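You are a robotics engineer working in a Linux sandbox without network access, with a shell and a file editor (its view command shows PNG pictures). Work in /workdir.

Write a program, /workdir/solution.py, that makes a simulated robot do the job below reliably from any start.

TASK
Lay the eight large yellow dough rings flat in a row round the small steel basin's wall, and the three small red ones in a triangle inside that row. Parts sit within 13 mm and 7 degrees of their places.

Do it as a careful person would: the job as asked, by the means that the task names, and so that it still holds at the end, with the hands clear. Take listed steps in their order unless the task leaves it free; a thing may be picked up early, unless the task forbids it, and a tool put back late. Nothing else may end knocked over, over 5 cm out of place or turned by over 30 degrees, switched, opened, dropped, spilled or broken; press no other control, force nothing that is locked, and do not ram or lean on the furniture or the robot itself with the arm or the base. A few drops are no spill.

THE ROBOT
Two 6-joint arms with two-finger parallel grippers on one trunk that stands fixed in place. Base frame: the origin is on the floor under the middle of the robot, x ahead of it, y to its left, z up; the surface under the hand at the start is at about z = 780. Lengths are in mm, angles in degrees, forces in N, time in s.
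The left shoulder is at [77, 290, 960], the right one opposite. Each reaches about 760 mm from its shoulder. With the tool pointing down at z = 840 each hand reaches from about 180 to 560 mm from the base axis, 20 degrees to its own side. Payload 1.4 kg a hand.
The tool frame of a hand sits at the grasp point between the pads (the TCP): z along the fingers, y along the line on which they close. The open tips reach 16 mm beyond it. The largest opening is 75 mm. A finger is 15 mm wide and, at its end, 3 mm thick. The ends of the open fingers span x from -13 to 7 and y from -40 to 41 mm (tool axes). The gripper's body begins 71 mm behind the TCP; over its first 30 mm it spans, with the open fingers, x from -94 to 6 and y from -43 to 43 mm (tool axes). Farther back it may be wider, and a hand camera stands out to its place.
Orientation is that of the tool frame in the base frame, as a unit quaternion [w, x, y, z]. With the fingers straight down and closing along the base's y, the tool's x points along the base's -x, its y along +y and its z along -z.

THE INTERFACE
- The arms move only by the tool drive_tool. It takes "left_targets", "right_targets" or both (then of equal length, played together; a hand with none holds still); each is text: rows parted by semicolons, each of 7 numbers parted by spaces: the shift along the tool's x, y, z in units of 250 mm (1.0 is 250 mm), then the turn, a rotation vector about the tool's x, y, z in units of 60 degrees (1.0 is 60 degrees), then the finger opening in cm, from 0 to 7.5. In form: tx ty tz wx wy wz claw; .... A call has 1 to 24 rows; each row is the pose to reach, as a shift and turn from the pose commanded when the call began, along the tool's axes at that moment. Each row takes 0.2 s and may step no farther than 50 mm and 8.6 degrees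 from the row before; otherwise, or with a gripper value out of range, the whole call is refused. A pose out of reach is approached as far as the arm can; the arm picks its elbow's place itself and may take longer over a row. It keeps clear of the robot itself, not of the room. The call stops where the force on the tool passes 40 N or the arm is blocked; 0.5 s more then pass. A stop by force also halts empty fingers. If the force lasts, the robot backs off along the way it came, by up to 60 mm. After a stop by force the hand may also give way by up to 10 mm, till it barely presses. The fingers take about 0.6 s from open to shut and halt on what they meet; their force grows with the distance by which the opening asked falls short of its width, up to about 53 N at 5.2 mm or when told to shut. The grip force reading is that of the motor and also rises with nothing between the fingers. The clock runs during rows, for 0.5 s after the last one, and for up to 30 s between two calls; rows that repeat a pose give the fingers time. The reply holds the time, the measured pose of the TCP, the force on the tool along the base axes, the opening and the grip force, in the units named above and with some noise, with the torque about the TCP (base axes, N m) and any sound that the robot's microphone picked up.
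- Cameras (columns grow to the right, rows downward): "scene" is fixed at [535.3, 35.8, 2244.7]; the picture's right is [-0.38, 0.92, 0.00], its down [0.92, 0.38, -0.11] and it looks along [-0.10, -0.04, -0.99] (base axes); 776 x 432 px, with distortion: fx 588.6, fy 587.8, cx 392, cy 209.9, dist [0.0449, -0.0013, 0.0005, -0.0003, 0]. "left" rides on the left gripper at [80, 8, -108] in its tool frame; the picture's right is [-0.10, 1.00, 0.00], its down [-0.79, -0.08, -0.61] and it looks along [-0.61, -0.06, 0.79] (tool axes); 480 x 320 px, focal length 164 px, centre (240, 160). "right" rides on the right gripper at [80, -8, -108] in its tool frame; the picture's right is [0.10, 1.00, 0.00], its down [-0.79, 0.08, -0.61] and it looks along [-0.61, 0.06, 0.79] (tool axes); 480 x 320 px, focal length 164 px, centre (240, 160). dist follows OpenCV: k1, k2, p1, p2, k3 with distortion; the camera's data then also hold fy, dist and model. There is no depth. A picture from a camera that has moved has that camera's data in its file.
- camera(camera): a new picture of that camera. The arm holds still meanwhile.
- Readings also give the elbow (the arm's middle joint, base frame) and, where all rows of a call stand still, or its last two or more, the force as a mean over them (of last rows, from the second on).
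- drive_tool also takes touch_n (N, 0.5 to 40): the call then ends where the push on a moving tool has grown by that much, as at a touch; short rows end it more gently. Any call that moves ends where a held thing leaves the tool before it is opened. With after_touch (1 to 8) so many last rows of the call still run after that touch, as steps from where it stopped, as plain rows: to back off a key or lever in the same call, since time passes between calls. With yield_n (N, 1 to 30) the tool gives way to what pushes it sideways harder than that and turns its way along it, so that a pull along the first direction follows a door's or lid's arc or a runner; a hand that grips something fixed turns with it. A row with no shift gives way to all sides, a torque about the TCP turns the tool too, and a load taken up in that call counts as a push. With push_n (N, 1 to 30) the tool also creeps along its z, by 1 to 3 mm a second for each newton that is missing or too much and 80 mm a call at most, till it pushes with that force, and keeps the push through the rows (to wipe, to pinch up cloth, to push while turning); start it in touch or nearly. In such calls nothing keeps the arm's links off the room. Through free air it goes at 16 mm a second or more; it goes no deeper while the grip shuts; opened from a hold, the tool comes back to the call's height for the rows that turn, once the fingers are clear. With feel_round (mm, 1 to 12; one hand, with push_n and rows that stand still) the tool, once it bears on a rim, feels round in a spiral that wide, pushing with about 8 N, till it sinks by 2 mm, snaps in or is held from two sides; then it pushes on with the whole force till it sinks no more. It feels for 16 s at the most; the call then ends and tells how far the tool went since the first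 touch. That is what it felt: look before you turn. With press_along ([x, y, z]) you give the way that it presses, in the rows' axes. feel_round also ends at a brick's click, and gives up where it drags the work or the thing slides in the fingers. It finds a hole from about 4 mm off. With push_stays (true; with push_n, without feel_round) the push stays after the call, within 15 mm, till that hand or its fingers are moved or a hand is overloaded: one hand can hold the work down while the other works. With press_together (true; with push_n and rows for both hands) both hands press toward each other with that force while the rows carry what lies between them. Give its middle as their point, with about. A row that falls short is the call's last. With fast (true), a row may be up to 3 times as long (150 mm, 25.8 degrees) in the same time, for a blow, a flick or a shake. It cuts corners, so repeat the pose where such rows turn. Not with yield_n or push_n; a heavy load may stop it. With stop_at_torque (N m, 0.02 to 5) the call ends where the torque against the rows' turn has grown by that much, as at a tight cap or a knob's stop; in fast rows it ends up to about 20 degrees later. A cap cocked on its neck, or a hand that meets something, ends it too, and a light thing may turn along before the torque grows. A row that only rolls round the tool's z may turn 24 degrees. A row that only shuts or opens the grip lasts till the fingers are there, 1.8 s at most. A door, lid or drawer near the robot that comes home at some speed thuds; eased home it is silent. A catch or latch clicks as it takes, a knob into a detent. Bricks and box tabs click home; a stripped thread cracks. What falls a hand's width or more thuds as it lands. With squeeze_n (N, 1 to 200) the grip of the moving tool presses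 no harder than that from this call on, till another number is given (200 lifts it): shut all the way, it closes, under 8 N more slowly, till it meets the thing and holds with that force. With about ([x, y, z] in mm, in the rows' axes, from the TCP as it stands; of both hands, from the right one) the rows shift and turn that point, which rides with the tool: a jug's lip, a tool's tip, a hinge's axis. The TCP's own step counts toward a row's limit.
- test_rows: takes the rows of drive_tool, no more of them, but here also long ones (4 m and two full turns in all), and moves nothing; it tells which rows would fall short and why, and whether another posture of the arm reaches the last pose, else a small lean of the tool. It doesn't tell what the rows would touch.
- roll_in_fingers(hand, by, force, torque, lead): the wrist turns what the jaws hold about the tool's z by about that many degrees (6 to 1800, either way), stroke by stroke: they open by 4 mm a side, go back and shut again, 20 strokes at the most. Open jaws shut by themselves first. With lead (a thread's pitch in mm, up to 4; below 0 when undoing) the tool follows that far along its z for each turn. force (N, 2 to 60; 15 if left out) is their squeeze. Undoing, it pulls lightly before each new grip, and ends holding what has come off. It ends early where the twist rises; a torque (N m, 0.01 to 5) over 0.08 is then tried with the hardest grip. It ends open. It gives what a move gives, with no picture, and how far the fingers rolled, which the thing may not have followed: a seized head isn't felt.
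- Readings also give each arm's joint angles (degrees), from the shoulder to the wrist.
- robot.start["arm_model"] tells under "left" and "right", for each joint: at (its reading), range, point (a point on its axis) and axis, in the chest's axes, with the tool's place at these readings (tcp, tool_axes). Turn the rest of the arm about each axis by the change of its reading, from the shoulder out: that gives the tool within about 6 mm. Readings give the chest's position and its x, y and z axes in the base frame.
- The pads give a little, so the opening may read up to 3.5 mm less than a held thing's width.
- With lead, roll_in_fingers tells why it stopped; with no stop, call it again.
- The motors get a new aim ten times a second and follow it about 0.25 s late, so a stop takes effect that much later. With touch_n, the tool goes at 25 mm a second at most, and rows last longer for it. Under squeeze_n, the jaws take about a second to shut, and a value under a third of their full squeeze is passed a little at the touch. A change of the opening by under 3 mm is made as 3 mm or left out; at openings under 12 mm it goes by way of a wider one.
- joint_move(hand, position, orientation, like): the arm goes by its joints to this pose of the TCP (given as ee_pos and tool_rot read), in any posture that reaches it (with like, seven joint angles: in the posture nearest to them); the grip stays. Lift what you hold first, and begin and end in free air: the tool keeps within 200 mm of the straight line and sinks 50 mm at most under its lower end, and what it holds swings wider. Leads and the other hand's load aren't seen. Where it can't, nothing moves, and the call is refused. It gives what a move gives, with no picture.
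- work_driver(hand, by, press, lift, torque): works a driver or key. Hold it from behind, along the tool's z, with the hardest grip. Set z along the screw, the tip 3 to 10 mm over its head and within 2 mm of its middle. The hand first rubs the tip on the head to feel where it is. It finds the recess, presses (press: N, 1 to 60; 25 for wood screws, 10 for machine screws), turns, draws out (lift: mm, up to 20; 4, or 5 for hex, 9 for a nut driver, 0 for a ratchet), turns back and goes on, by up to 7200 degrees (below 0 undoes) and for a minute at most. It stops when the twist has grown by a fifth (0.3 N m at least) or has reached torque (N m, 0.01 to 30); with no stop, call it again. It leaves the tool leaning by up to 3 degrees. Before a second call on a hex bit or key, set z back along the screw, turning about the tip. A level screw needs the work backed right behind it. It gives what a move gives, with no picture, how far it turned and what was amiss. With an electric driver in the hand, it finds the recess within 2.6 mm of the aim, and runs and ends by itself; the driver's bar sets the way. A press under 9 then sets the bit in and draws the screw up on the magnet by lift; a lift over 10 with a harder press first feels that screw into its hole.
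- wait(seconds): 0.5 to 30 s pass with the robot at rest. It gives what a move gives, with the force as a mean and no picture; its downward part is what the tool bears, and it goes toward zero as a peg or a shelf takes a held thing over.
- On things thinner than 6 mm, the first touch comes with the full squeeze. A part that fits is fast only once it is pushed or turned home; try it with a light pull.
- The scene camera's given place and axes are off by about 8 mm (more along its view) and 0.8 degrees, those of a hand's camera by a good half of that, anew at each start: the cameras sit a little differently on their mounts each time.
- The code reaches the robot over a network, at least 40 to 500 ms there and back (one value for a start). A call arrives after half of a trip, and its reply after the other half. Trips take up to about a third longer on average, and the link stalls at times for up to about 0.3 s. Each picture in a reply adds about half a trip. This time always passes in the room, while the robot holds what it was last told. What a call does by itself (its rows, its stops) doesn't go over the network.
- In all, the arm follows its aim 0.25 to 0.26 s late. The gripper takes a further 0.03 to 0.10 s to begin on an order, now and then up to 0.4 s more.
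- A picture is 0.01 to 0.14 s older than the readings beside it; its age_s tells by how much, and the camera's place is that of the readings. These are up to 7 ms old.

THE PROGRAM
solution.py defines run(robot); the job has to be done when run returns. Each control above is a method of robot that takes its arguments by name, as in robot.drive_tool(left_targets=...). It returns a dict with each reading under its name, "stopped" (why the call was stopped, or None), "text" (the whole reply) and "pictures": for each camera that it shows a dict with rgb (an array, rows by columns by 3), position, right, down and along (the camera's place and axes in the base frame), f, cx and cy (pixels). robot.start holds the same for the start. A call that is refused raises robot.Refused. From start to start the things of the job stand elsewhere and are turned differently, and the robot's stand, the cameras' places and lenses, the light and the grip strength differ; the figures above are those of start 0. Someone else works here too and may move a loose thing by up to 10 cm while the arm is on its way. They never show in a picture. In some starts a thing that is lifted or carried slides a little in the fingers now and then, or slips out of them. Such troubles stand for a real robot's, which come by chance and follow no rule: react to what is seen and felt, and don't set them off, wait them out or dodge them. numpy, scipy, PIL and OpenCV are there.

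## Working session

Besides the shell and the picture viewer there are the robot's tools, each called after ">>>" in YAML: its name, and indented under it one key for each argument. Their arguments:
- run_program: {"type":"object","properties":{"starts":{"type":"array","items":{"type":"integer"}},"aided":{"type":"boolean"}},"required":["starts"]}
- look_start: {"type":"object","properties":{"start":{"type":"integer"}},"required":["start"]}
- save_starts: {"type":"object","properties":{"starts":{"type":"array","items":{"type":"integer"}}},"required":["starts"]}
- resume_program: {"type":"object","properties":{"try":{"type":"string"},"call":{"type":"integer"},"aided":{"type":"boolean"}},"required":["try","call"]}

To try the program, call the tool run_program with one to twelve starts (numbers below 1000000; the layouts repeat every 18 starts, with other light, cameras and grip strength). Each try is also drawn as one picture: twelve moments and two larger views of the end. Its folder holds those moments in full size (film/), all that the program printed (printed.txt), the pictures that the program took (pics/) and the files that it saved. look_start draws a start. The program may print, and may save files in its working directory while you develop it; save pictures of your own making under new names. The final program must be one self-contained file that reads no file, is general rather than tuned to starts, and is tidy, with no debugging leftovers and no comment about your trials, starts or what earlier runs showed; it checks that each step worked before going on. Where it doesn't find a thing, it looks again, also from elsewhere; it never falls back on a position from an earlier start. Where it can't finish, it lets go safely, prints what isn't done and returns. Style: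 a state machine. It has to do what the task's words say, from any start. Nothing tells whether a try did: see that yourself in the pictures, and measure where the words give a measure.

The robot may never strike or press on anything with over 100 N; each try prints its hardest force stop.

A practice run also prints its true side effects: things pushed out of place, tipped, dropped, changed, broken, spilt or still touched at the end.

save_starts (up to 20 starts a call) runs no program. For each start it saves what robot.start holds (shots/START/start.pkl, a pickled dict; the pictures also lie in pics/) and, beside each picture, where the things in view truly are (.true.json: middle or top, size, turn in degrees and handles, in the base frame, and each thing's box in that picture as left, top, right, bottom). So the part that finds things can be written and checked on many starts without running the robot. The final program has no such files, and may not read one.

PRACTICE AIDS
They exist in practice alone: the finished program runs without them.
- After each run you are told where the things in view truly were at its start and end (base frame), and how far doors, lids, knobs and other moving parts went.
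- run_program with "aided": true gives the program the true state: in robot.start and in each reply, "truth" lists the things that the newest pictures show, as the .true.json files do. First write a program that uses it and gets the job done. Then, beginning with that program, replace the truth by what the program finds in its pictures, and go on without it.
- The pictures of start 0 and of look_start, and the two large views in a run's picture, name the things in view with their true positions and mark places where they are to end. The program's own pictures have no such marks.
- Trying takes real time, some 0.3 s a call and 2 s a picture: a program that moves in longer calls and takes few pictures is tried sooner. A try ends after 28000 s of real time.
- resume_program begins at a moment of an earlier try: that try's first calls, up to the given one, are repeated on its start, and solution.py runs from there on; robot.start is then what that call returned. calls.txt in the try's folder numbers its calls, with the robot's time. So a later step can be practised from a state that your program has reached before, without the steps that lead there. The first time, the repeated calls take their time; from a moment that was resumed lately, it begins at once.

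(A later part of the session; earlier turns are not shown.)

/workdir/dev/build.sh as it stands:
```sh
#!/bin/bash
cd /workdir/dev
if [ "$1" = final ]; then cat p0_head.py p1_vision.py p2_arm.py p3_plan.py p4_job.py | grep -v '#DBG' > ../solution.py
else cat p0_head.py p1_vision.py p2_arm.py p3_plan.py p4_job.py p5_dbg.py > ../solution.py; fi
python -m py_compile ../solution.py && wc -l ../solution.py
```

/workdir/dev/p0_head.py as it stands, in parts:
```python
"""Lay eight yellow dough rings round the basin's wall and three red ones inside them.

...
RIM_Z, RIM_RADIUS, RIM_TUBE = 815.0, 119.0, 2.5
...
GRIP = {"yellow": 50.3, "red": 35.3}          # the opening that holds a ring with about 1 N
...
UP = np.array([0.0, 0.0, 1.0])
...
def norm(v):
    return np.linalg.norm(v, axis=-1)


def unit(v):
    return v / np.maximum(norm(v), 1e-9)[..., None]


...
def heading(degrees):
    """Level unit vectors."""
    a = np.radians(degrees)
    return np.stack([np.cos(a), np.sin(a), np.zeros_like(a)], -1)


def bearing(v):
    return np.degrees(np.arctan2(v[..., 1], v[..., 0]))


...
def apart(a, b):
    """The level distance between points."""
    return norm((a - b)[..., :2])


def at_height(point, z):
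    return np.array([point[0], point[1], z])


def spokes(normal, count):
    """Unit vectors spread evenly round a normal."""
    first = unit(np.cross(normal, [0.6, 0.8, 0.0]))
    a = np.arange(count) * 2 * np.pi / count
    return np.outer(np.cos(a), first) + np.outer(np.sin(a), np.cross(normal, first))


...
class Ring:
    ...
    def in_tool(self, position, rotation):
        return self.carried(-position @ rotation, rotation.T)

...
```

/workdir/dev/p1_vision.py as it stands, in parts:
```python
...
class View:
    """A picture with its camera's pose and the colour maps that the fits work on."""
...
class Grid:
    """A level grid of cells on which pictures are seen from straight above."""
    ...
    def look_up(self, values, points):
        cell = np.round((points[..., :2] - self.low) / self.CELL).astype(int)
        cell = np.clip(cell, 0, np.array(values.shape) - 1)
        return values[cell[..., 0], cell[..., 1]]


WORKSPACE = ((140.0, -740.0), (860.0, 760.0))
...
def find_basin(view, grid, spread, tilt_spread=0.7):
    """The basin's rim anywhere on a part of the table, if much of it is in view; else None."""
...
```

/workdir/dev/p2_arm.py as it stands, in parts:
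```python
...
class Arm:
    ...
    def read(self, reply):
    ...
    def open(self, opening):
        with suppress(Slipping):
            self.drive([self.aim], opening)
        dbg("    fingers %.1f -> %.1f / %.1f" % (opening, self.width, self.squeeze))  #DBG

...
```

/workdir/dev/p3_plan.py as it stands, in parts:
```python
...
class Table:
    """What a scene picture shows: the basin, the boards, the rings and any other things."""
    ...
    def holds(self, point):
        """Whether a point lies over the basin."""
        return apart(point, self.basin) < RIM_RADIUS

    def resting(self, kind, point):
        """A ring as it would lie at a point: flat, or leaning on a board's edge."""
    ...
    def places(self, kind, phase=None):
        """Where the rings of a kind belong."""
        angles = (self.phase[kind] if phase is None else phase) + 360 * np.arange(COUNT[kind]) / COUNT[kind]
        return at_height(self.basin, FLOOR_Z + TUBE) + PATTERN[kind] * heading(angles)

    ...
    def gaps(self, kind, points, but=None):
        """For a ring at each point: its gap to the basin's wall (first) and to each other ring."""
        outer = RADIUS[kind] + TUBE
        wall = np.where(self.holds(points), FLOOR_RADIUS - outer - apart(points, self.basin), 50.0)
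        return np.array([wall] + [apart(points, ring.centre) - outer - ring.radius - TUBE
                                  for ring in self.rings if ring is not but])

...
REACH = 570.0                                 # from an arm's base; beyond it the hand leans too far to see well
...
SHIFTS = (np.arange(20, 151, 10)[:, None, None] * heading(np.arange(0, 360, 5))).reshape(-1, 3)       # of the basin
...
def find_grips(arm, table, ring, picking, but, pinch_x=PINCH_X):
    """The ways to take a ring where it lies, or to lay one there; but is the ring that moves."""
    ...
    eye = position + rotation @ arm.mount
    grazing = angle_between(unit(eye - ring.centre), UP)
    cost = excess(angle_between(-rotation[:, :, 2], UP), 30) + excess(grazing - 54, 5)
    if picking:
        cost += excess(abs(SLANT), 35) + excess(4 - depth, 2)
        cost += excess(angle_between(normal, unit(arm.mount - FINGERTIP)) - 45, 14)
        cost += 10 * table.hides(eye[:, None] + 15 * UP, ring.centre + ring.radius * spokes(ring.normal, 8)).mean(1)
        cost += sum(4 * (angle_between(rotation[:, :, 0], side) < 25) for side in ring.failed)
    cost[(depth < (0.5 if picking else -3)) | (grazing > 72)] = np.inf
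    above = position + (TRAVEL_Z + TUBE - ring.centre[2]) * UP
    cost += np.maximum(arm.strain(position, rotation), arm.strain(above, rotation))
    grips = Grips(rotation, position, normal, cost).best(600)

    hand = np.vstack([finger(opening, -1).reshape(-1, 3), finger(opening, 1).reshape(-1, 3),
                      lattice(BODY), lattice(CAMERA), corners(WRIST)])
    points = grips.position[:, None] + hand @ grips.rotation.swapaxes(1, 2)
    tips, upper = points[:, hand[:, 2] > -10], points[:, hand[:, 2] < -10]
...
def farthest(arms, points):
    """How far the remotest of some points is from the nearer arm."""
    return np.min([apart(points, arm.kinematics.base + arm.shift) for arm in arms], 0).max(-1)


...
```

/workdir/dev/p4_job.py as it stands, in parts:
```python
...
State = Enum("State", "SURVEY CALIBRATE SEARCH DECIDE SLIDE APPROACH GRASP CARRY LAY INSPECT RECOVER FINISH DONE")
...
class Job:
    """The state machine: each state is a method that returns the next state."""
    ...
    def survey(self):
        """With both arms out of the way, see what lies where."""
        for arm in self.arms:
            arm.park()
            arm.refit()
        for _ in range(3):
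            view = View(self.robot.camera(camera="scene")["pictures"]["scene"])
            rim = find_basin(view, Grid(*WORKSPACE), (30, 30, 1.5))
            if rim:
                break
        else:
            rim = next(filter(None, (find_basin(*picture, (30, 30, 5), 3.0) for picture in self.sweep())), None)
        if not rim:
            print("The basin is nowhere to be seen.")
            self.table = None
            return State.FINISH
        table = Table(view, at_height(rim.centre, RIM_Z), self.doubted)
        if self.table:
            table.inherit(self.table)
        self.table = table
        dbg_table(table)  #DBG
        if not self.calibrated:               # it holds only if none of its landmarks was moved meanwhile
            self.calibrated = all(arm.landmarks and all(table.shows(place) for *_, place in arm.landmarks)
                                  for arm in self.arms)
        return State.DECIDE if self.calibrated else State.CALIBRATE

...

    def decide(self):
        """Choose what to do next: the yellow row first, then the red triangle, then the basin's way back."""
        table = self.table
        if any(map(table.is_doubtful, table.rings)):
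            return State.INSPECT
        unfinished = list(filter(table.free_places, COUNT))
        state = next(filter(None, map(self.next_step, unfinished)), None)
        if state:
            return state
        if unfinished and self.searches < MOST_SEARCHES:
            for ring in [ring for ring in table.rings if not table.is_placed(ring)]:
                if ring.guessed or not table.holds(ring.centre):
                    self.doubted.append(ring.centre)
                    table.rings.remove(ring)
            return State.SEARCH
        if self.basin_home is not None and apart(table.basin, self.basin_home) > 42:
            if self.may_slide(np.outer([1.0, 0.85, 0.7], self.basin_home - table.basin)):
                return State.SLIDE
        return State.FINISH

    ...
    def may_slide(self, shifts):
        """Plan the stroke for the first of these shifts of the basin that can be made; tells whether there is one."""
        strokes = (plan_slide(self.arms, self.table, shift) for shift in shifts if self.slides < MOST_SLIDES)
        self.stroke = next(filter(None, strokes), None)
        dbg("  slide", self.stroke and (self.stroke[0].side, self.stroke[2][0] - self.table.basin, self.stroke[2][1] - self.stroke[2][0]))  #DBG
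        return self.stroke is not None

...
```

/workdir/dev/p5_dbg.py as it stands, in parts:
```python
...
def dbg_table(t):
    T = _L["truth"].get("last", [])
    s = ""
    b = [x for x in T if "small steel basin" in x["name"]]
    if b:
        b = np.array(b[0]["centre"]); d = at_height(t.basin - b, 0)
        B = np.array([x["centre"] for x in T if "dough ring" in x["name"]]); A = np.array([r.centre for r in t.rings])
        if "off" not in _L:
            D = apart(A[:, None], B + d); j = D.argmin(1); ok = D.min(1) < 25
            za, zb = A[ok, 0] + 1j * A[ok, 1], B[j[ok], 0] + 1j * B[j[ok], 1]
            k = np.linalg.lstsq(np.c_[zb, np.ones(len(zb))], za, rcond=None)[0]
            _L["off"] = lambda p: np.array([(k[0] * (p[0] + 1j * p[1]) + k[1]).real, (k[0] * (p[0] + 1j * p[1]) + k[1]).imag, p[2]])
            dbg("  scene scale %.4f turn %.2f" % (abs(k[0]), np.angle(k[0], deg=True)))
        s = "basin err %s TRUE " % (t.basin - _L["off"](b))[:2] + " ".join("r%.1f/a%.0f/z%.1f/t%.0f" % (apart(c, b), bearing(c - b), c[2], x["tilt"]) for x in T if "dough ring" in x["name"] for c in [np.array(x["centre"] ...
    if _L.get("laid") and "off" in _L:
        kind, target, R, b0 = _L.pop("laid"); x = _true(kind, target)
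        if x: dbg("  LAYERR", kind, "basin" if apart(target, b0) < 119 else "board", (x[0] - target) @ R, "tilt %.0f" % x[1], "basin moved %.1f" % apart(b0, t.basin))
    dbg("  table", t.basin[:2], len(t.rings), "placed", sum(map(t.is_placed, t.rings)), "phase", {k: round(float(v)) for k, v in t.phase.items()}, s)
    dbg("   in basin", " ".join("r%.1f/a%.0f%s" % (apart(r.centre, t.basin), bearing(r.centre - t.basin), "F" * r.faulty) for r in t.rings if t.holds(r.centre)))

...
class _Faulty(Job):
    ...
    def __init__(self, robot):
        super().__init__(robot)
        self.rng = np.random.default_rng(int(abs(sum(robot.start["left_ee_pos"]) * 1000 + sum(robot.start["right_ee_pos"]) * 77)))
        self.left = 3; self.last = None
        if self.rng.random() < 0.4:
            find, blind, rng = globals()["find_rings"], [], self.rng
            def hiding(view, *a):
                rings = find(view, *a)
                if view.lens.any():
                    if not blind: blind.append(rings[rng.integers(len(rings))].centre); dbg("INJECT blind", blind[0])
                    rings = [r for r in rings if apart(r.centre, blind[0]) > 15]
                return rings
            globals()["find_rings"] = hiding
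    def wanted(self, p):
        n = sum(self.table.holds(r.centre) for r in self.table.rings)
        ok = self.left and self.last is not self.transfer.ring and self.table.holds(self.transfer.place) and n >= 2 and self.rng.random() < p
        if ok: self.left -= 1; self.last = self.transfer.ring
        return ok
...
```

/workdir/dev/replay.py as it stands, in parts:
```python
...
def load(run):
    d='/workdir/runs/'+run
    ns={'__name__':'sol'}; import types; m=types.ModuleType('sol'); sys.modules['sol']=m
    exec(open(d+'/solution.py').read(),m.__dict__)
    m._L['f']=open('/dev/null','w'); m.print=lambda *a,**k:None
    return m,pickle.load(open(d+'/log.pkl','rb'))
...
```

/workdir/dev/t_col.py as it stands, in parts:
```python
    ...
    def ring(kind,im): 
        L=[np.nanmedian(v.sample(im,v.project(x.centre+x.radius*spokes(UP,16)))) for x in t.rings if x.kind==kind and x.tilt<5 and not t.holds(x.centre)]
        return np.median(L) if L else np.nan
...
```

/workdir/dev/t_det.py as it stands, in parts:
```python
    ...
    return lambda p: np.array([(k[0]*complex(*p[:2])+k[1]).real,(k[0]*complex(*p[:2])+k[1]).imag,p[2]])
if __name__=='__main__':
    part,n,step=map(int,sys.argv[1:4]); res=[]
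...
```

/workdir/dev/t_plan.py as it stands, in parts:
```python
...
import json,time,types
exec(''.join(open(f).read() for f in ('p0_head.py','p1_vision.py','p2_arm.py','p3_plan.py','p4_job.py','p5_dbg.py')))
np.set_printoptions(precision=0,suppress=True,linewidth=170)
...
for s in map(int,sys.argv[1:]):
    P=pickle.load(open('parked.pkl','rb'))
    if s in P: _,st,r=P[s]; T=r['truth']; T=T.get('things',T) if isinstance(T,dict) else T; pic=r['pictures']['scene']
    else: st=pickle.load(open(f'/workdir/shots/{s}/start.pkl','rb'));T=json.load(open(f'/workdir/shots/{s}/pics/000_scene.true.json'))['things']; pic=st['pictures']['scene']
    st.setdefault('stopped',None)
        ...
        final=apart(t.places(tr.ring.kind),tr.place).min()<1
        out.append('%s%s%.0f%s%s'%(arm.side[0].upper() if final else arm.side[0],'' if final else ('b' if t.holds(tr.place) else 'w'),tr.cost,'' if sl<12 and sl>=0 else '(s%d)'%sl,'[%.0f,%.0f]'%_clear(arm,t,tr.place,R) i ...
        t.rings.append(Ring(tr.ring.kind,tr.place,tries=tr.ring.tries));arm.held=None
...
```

```bash
cd /workdir/dev; cat > t_mc.py <<'E'
from mont import *
import json,time,types
exec(''.join(open(f).read() for f in ('p0_head.py','p1_vision.py','p2_arm.py','p3_plan.py','p4_job.py','p5_dbg.py')))
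np.set_printoptions(precision=0,suppress=True,linewidth=170)
dbg=dbg_transfer=lambda *a:None
import copy as cp
P=pickle.load(open('parked.pkl','rb'))
def setup(s):
    if s in P: _,st,r=P[s]; T=r['truth']; T=T.get('things',T) if isinstance(T,dict) else T; pic=r['pictures']['scene']
    else: st=pickle.load(open(f'/workdir/shots/{s}/start.pkl','rb'));T=json.load(open(f'/workdir/shots/{s}/pics/000_scene.true.json'))['things']; pic=st['pictures']['scene']
    st.setdefault('stopped',None)
    v=View(pic);b=find_basin(v,Grid(*WORKSPACE),(30,30,1.5)).centre;t=Table(v,at_height(b,RIM_Z),[])
    off=at_height(b-[x for x in T if 'small steel basin' in x['name']][0]['centre'],0)
    for x in T:
        if 'dough ring' in x['name'] and apart(np.array([r.centre for r in t.rings]),np.array(x['centre'])+off).min()>25:
            t.rings.append(t.resting('red' if 'red' in x['name'] else 'yellow',np.array(x['centre'])+off))
    return st,t,off
def sim(job):
    t=job.table; out=[]
    for k in range(40):
        state=job.decide()
        if state is State.SLIDE:
            a,R,(p0,p1)=job.stroke; job.slides+=1; sh=unit(p1-p0)*(norm(p1-p0)-31); out.append("SLIDE%s%s%s"%(a.side[0],'i' if t.holds(p0) else 'o',sh[:2]))
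            if job.basin_home is None: job.basin_home=t.basin.copy()
            for r in t.rings:
                if t.holds(r.centre): r.centre=r.centre+sh
            t.basin=t.basin+sh; continue
        if state is not State.APPROACH: out.append(state.name); break
        tr=job.transfer;arm=tr.arm;tr.ring.tries+=1
        arm.held=tr.ring.in_tool(tr.grip.position,tr.grip.rotation);t.rings.remove(tr.ring);arm.opening=GRIP[tr.ring.kind]
        final=apart(t.places(tr.ring.kind),tr.place).min()<1
        out.append('%s%s%.0f'%(arm.side[0].upper() if final else arm.side[0],'' if final else ('b' if t.holds(tr.place) else 'w'),tr.cost))
        t.rings.append(Ring(tr.ring.kind,tr.place,tries=tr.ring.tries));arm.held=None
    return out
if __name__=='__main__':
  mode,seed,n=sys.argv[1],int(sys.argv[2]),int(sys.argv[3]); rng=np.random.default_rng(seed)
  for s in map(int,sys.argv[4:]):
    st,t0,off=setup(s)
    for rep in range(n):
        t=cp.copy(t0); t.rings=[cp.copy(r) for r in t0.rings]; job=Job(types.SimpleNamespace(start=st)); job.table=t
        for a in job.arms: a.shift=off.copy()
        for _ in range(300):
            d=rng.uniform(40,100)*heading(rng.uniform(0,360)); b=t0.basin+d; fl=b+104*spokes(UP,36)
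            if t.grid.look_up(t.top,fl).all() and (t.grid.look_up(t.off_board,fl)>2).all() and not t.grid.look_up(t.others,b+80*spokes(UP,36)).any() and all(apart(r.centre,b)>108+r.width/2 for r in t.rings): break
        t.basin=b; out=sim(job); n_ok=sum(map(t.is_placed,t.rings)); mx=max([float(re.sub(r'[a-zA-Z]','',o)) for o in out if o[0] in 'LRlr'] or [0]) if (re:=__import__('re')) else 0
        near=min(apart(r.centre,b) for r in t0.rings)
        if n_ok<11 or mx>25 or sum('SLIDE' in o for o in out)>2 or near<150: print(s,d[:2],(b-off)[:2],'near %.0f'%near,'placed',n_ok,' '.join(out),flush=True)
E
export OMP_NUM_THREADS=1; (timeout 560 python t_mc.py b 1 10 0 1 2 3 4 5 6 7 8 > /tmp/a.txt 2>&1 & timeout 560 python t_mc.py b 2 10 9 10 11 12 13 14 15 16 17 > /tmp/b.txt 2>&1; wait; cat /tmp/a.txt /tmp/b.txt)
```

```text
1 [69. -8.] [707. -64.] near 258 placed 11 SLIDEri[-144.  -39.] SLIDEri[-69.   0.] R2 lb10 R3 lb10 R3 lb7 R0 L3 lb7 R0 L2 L7 R1 R0 R1 SLIDEro[214.  39.] FINISH
1 [49. -9.] [687. -65.] near 248 placed 11 SLIDEri[-144.  -39.] SLIDEri[-49.   0.] R1 lb10 R3 lb10 R3 lb7 R0 L3 lb7 R0 L2 L7 R1 R0 R1 SLIDEro[194.  39.] FINISH
1 [53. 47.] [691.  -9.] near 203 placed 11 SLIDEri[-144.  -39.] SLIDEri[-53. -44.] R3 lb10 R4 lb10 R4 lb7 R0 L1 lb7 R0 L2 L6 R1 R0 R1 SLIDEro[198.  83.] FINISH
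1 [ 67. -38.] [705. -94.] near 282 placed 11 SLIDEri[-149.    0.] SLIDEri[-58. -10.] R2 lb11 R4 lb11 R3 lb7 R0 L3 lb7 R0 L2 L7 R1 R0 R1 SLIDEro[208.  10.] FINISH
1 [62. 26.] [700. -30.] near 226 placed 11 SLIDEri[-135.  -63.] SLIDEri[-68. -12.] R2 lb11 R3 lb11 R3 lb7 R0 L3 lb7 R0 L2 L7 R1 R0 R1 SLIDEro[204.  75.] FINISH
2 [-83.  44.] [ 476. -104.] near 137 placed 11 R1 R5 lw7 R3 lw6 R2 L1 lw7 R2 L6 L12 R0 R0 R6 FINISH
4 [-62. -68.] [ 328. -211.] near 147 placed 11 R0 R2 R1 R3 R6 L1 L6 L7 R0 R1 SLIDEli[-7. 38.] R1 FINISH
4 [57. 59.] [447. -84.] near 144 placed 11 R1 R0 R2 R6 L0 L6 L0 L9 R0 R1 R1 FINISH
7 [ 8. 47.] [474. -61.] near 149 placed 11 R1 R5 L7 lw6 R2 L1 L7 L0 L7 R0 R0 R1 FINISH
7 [-56.  48.] [410. -60.] near 150 placed 11 R0 R2 L1 L6 L0 L2 L0 L18 R0 R0 R1 FINISH
8 [19. 38.] [584. -93.] near 149 placed 11 SLIDEri[-84. -30.] R2 R7 R7 lw7 R3 L4 lw7 R3 L1 L17 R1 R0 R2 SLIDEro[85. 31.] FINISH
9 [74. 49.] [626. -94.] near 140 placed 11 SLIDEri[-108.  -50.] R3 lw11 R7 lw10 R6 lw8 R4 lw11 R7 lw7 R3 L3 lw14 R5 R1 R0 R0 FINISH
9 [-31. -47.] [ 521. -190.] near 133 placed 11 R2 lw10 R6 lw9 R5 lw8 R4 lw8 R4 lw7 R3 lw8 R3 lw14 R5 R1 R0 R3 FINISH
9 [-44. -49.] [ 508. -192.] near 134 placed 11 R2 lw7 R3 lw8 R4 lw7 R3 lw8 R4 lw7 R3 L8 lw14 R5 R0 R0 R3 FINISH
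9 [37. 28.] [ 589. -115.] near 148 placed 11 SLIDEri[-76. -20.] R3 lw11 R7 lw10 R6 lw8 R4 L9 lw7 R3 L3 lw14 R5 R1 R0 R0 SLIDEro[77. 21.] FINISH
9 [ 47. -66.] [ 599. -209.] near 129 placed 11 SLIDEri[-72.  33.] R3 lw11 R7 lw10 R6 lw8 R4 lw10 R6 lw7 R3 L8 lw14 R5 R1 R0 R0 FINISH
10 [  8. -75.] [ 509. -225.] near 129 placed 11 R0 R4 R4 lw7 R3 lw6 R2 lw6 R2 lw9 R2 lw16 R5 R0 R0 R2 FINISH
10 [-12.  41.] [ 489. -109.] near 143 placed 11 R1 R5 lw9 R5 lw6 R2 L2 lw7 R2 L5 L10 R0 R0 R0 FINISH
10 [-12.  39.] [ 489. -111.] near 145 placed 11 R1 R5 lw9 R5 lw6 R2 L3 lw7 R2 L5 L10 R0 R0 R0 FINISH
12 [-3. 52.] [ 574. -111.] near 136 placed 11 SLIDEri[-65. -24.] R3 lw12 R8 lw10 R6 lw8 R4 L9 R9 L3 lw13 R6 R1 R0 R0 SLIDEro[46. 17.] FINISH
13 [ 62. -57.] [460. -58.] near 145 placed 11 R5 lb6 R0 L6 lb6 R0 L0 L6 L0 L4 R0 R1 SLIDEli[ 7. 38.] R1 FINISH
13 [ 15. -49.] [413. -50.] near 146 placed 11 L2 L6 L1 L6 L0 L1 L0 L4 R0 R1 SLIDEli[-7. 38.] R1 FINISH
15 [-37. -48.] [ 460. -198.] near 130 placed 11 R0 R2 R2 lw7 R3 lw6 R2 lw6 R2 lw6 R2 L7 R0 R1 R2 FINISH
16 [ 35. -50.] [ 495. -200.] near 134 placed 11 R0 R2 R2 R4 lw6 R2 lw6 R2 lw6 R2 L11 R0 R1 R3 FINISH
16 [-17.  41.] [ 443. -109.] near 136 placed 11 R0 R2 R5 R4 L0 lw6 R2 L0 L5 R0 R0 R1 FINISH
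```

```bash
cd /workdir/dev; cat > t_mc2.py <<'E'
from t_mc import *
rng=np.random.default_rng(int(sys.argv[1])); N=0; bad=0; hi=0
for s in map(int,sys.argv[2:]):
    st,t0,off=setup(s); job=Job(types.SimpleNamespace(start=st))
    for a in job.arms: a.shift=off.copy()
    for i in range(11):
      for rep in range(10):
        t=cp.copy(t0); t.rings=list(t0.rings); old=t.rings.pop(i)
        for _ in range(100):
            p=old.centre+rng.uniform(30,100)*heading(rng.uniform(0,360)); fl=p+old.width/2*spokes(UP,12)
            if t.grid.look_up(t.top,fl).all() and apart(p,t.basin)>110+old.width/2 and t.gaps(old.kind,p).min()>0 and not t.grid.look_up(ndimage.binary_erosion(t.others,iterations=12),fl).any(): break
        r=t.resting(old.kind,p); t.rings.append(r)
        c=min(find_grips(a,t,r,True,r).cost.min(initial=np.inf) for a in job.arms); N+=1
        if c>20:
            bad+=not np.isfinite(c); hi+=1
            print(s,r.kind,(r.centre-off),'tilt %.0f dir %.0f'%(r.tilt,bearing(r.normal)),'cost %.0f'%c,'basin %.0f'%apart(p,t.basin),'gap %.0f'%t.gaps(r.kind,p,r).min(),'reach %.0f'%farthest(job.arms,p[None]),flush=True)
print(N,bad,hi)
E
export OMP_NUM_THREADS=1; (timeout 560 python t_mc2.py 1 0 1 2 3 4 5 6 7 8 > /tmp/a.txt 2>&1 & timeout 560 python t_mc2.py 2 9 10 11 12 13 14 15 16 17 > /tmp/b.txt 2>&1; wait; cat /tmp/a.txt /tmp/b.txt)
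```

```text
2 yellow [603.   1. 785.] tilt 0 dir 0 cost inf basin 155 gap 50 reach 620
990 1 1
9 yellow [633.  -0. 785.] tilt 0 dir 0 cost inf basin 164 gap 50 reach 646
9 yellow [605.  14. 791.] tilt 17 dir -2 cost inf basin 166 gap 50 reach 616
9 yellow [589.  71. 795.] tilt 28 dir -5 cost inf basin 217 gap 25 reach 576
9 red [ 509. -536.  793.] tilt 35 dir -30 cost inf basin 396 gap 50 reach 507
9 red [ 525. -502.  793.] tilt 38 dir -25 cost inf basin 360 gap 50 reach 507
10 yellow [560. -20. 785.] tilt 0 dir 0 cost 25 basin 143 gap 50 reach 573
12 yellow [614.   5. 792.] tilt 19 dir -4 cost inf basin 172 gap 50 reach 627
12 yellow [595. -23. 785.] tilt 0 dir 0 cost inf basin 141 gap 50 reach 602
12 yellow [622.  32. 791.] tilt 15 dir -3 cost inf basin 200 gap 47 reach 622
12 yellow [603.  15. 794.] tilt 25 dir -0 cost inf basin 180 gap 50 reach 613
12 yellow [637.  21. 785.] tilt 0 dir 0 cost inf basin 194 gap 50 reach 641
12 yellow [634.   6. 785.] tilt 0 dir 0 cost inf basin 178 gap 50 reach 645
12 yellow [604.  -0. 793.] tilt 23 dir -35 cost inf basin 165 gap 50 reach 621
12 yellow [620.  72. 791.] tilt 16 dir 2 cost inf basin 239 gap 33 reach 605
12 yellow [668. 106. 785.] tilt 0 dir 0 cost inf basin 284 gap 50 reach 639
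12 yellow [673. 129. 785.] tilt 0 dir 0 cost inf basin 308 gap 50 reach 636
12 red [ 560. -477.  793.] tilt 36 dir 9 cost inf basin 314 gap 23 reach 531
15 yellow [541. -15. 785.] tilt 0 dir 0 cost 20 basin 142 gap 50 reach 559
990 16 18
```

```bash
cd /workdir/dev; sed -i 's/    cost\[(depth < (0.5 if picking else -3)) | (grazing > 72)\] = np.inf/    cost[(depth < 0.5) | (grazing > 82) if picking else (depth < -3) | (grazing > 72)] = np.inf/' p3_plan.py; grep -n "grazing >" p3_plan.py; export OMP_NUM_THREADS=1; python t_mc2.py 2 9 10 11 12
```

```text
248:    cost[(depth < 0.5) | (grazing > 82) if picking else (depth < -3) | (grazing > 72)] = np.inf
9 yellow [633.  -0. 785.] tilt 0 dir 0 cost 30 basin 164 gap 50 reach 646
9 yellow [605.  14. 791.] tilt 17 dir -2 cost inf basin 166 gap 50 reach 616
9 yellow [589.  71. 795.] tilt 28 dir -5 cost inf basin 217 gap 25 reach 576
9 red [ 509. -536.  793.] tilt 35 dir -30 cost inf basin 396 gap 50 reach 507
9 red [ 525. -502.  793.] tilt 38 dir -25 cost inf basin 360 gap 50 reach 507
10 yellow [560. -20. 785.] tilt 0 dir 0 cost 25 basin 143 gap 50 reach 573
12 yellow [614.   5. 792.] tilt 19 dir -4 cost inf basin 172 gap 50 reach 627
12 yellow [595. -23. 785.] tilt 0 dir 0 cost inf basin 141 gap 50 reach 602
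12 yellow [622.  32. 791.] tilt 15 dir -3 cost inf basin 200 gap 47 reach 622
12 yellow [603.  15. 794.] tilt 25 dir -0 cost inf basin 180 gap 50 reach 613
12 yellow [637.  21. 785.] tilt 0 dir 0 cost 24 basin 194 gap 50 reach 641
12 yellow [634.   6. 785.] tilt 0 dir 0 cost 26 basin 178 gap 50 reach 645
12 yellow [604.  -0. 793.] tilt 23 dir -35 cost inf basin 165 gap 50 reach 621
12 yellow [620.  72. 791.] tilt 16 dir 2 cost inf basin 239 gap 33 reach 605
12 yellow [668. 106. 785.] tilt 0 dir 0 cost 24 basin 284 gap 50 reach 639
12 yellow [673. 129. 785.] tilt 0 dir 0 cost 24 basin 308 gap 50 reach 636
12 red [ 560. -477.  793.] tilt 36 dir 9 cost inf basin 314 gap 23 reach 531
440 11 17
```

```bash
cd /workdir/dev; python - <<'E'
s=open('p5_dbg.py').read()
s=s.replace("self.left = 3; self.last = None","self.left = 1; self.last = None; self.shove = self.rng.integers(2, 11)")
s=s.replace("if self.rng.random() < 0.4:","if self.rng.random() < 0.6:")
s=s.replace("    def wanted(self, p):","""    def decide(self):
        if sum(map(self.table.is_placed, self.table.rings)) >= self.shove:
            self.shove = 99; sh = self.rng.permutation(SHIFTS[(norm(SHIFTS) > 35) & (norm(SHIFTS) < 65) & (abs(SHIFTS[:, 1]) > 20)])
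            sh = sh[farthest(self.arms, self.table.places("yellow") + sh[:, None]) < REACH]
            if self.may_slide(sh): dbg("INJECT slide"); return State.SLIDE
        return super().decide()
    def wanted(self, p):""")
open('p5_dbg.py','w').write(s)
E
./build.sh
```

```text
1945 ../solution.py
```

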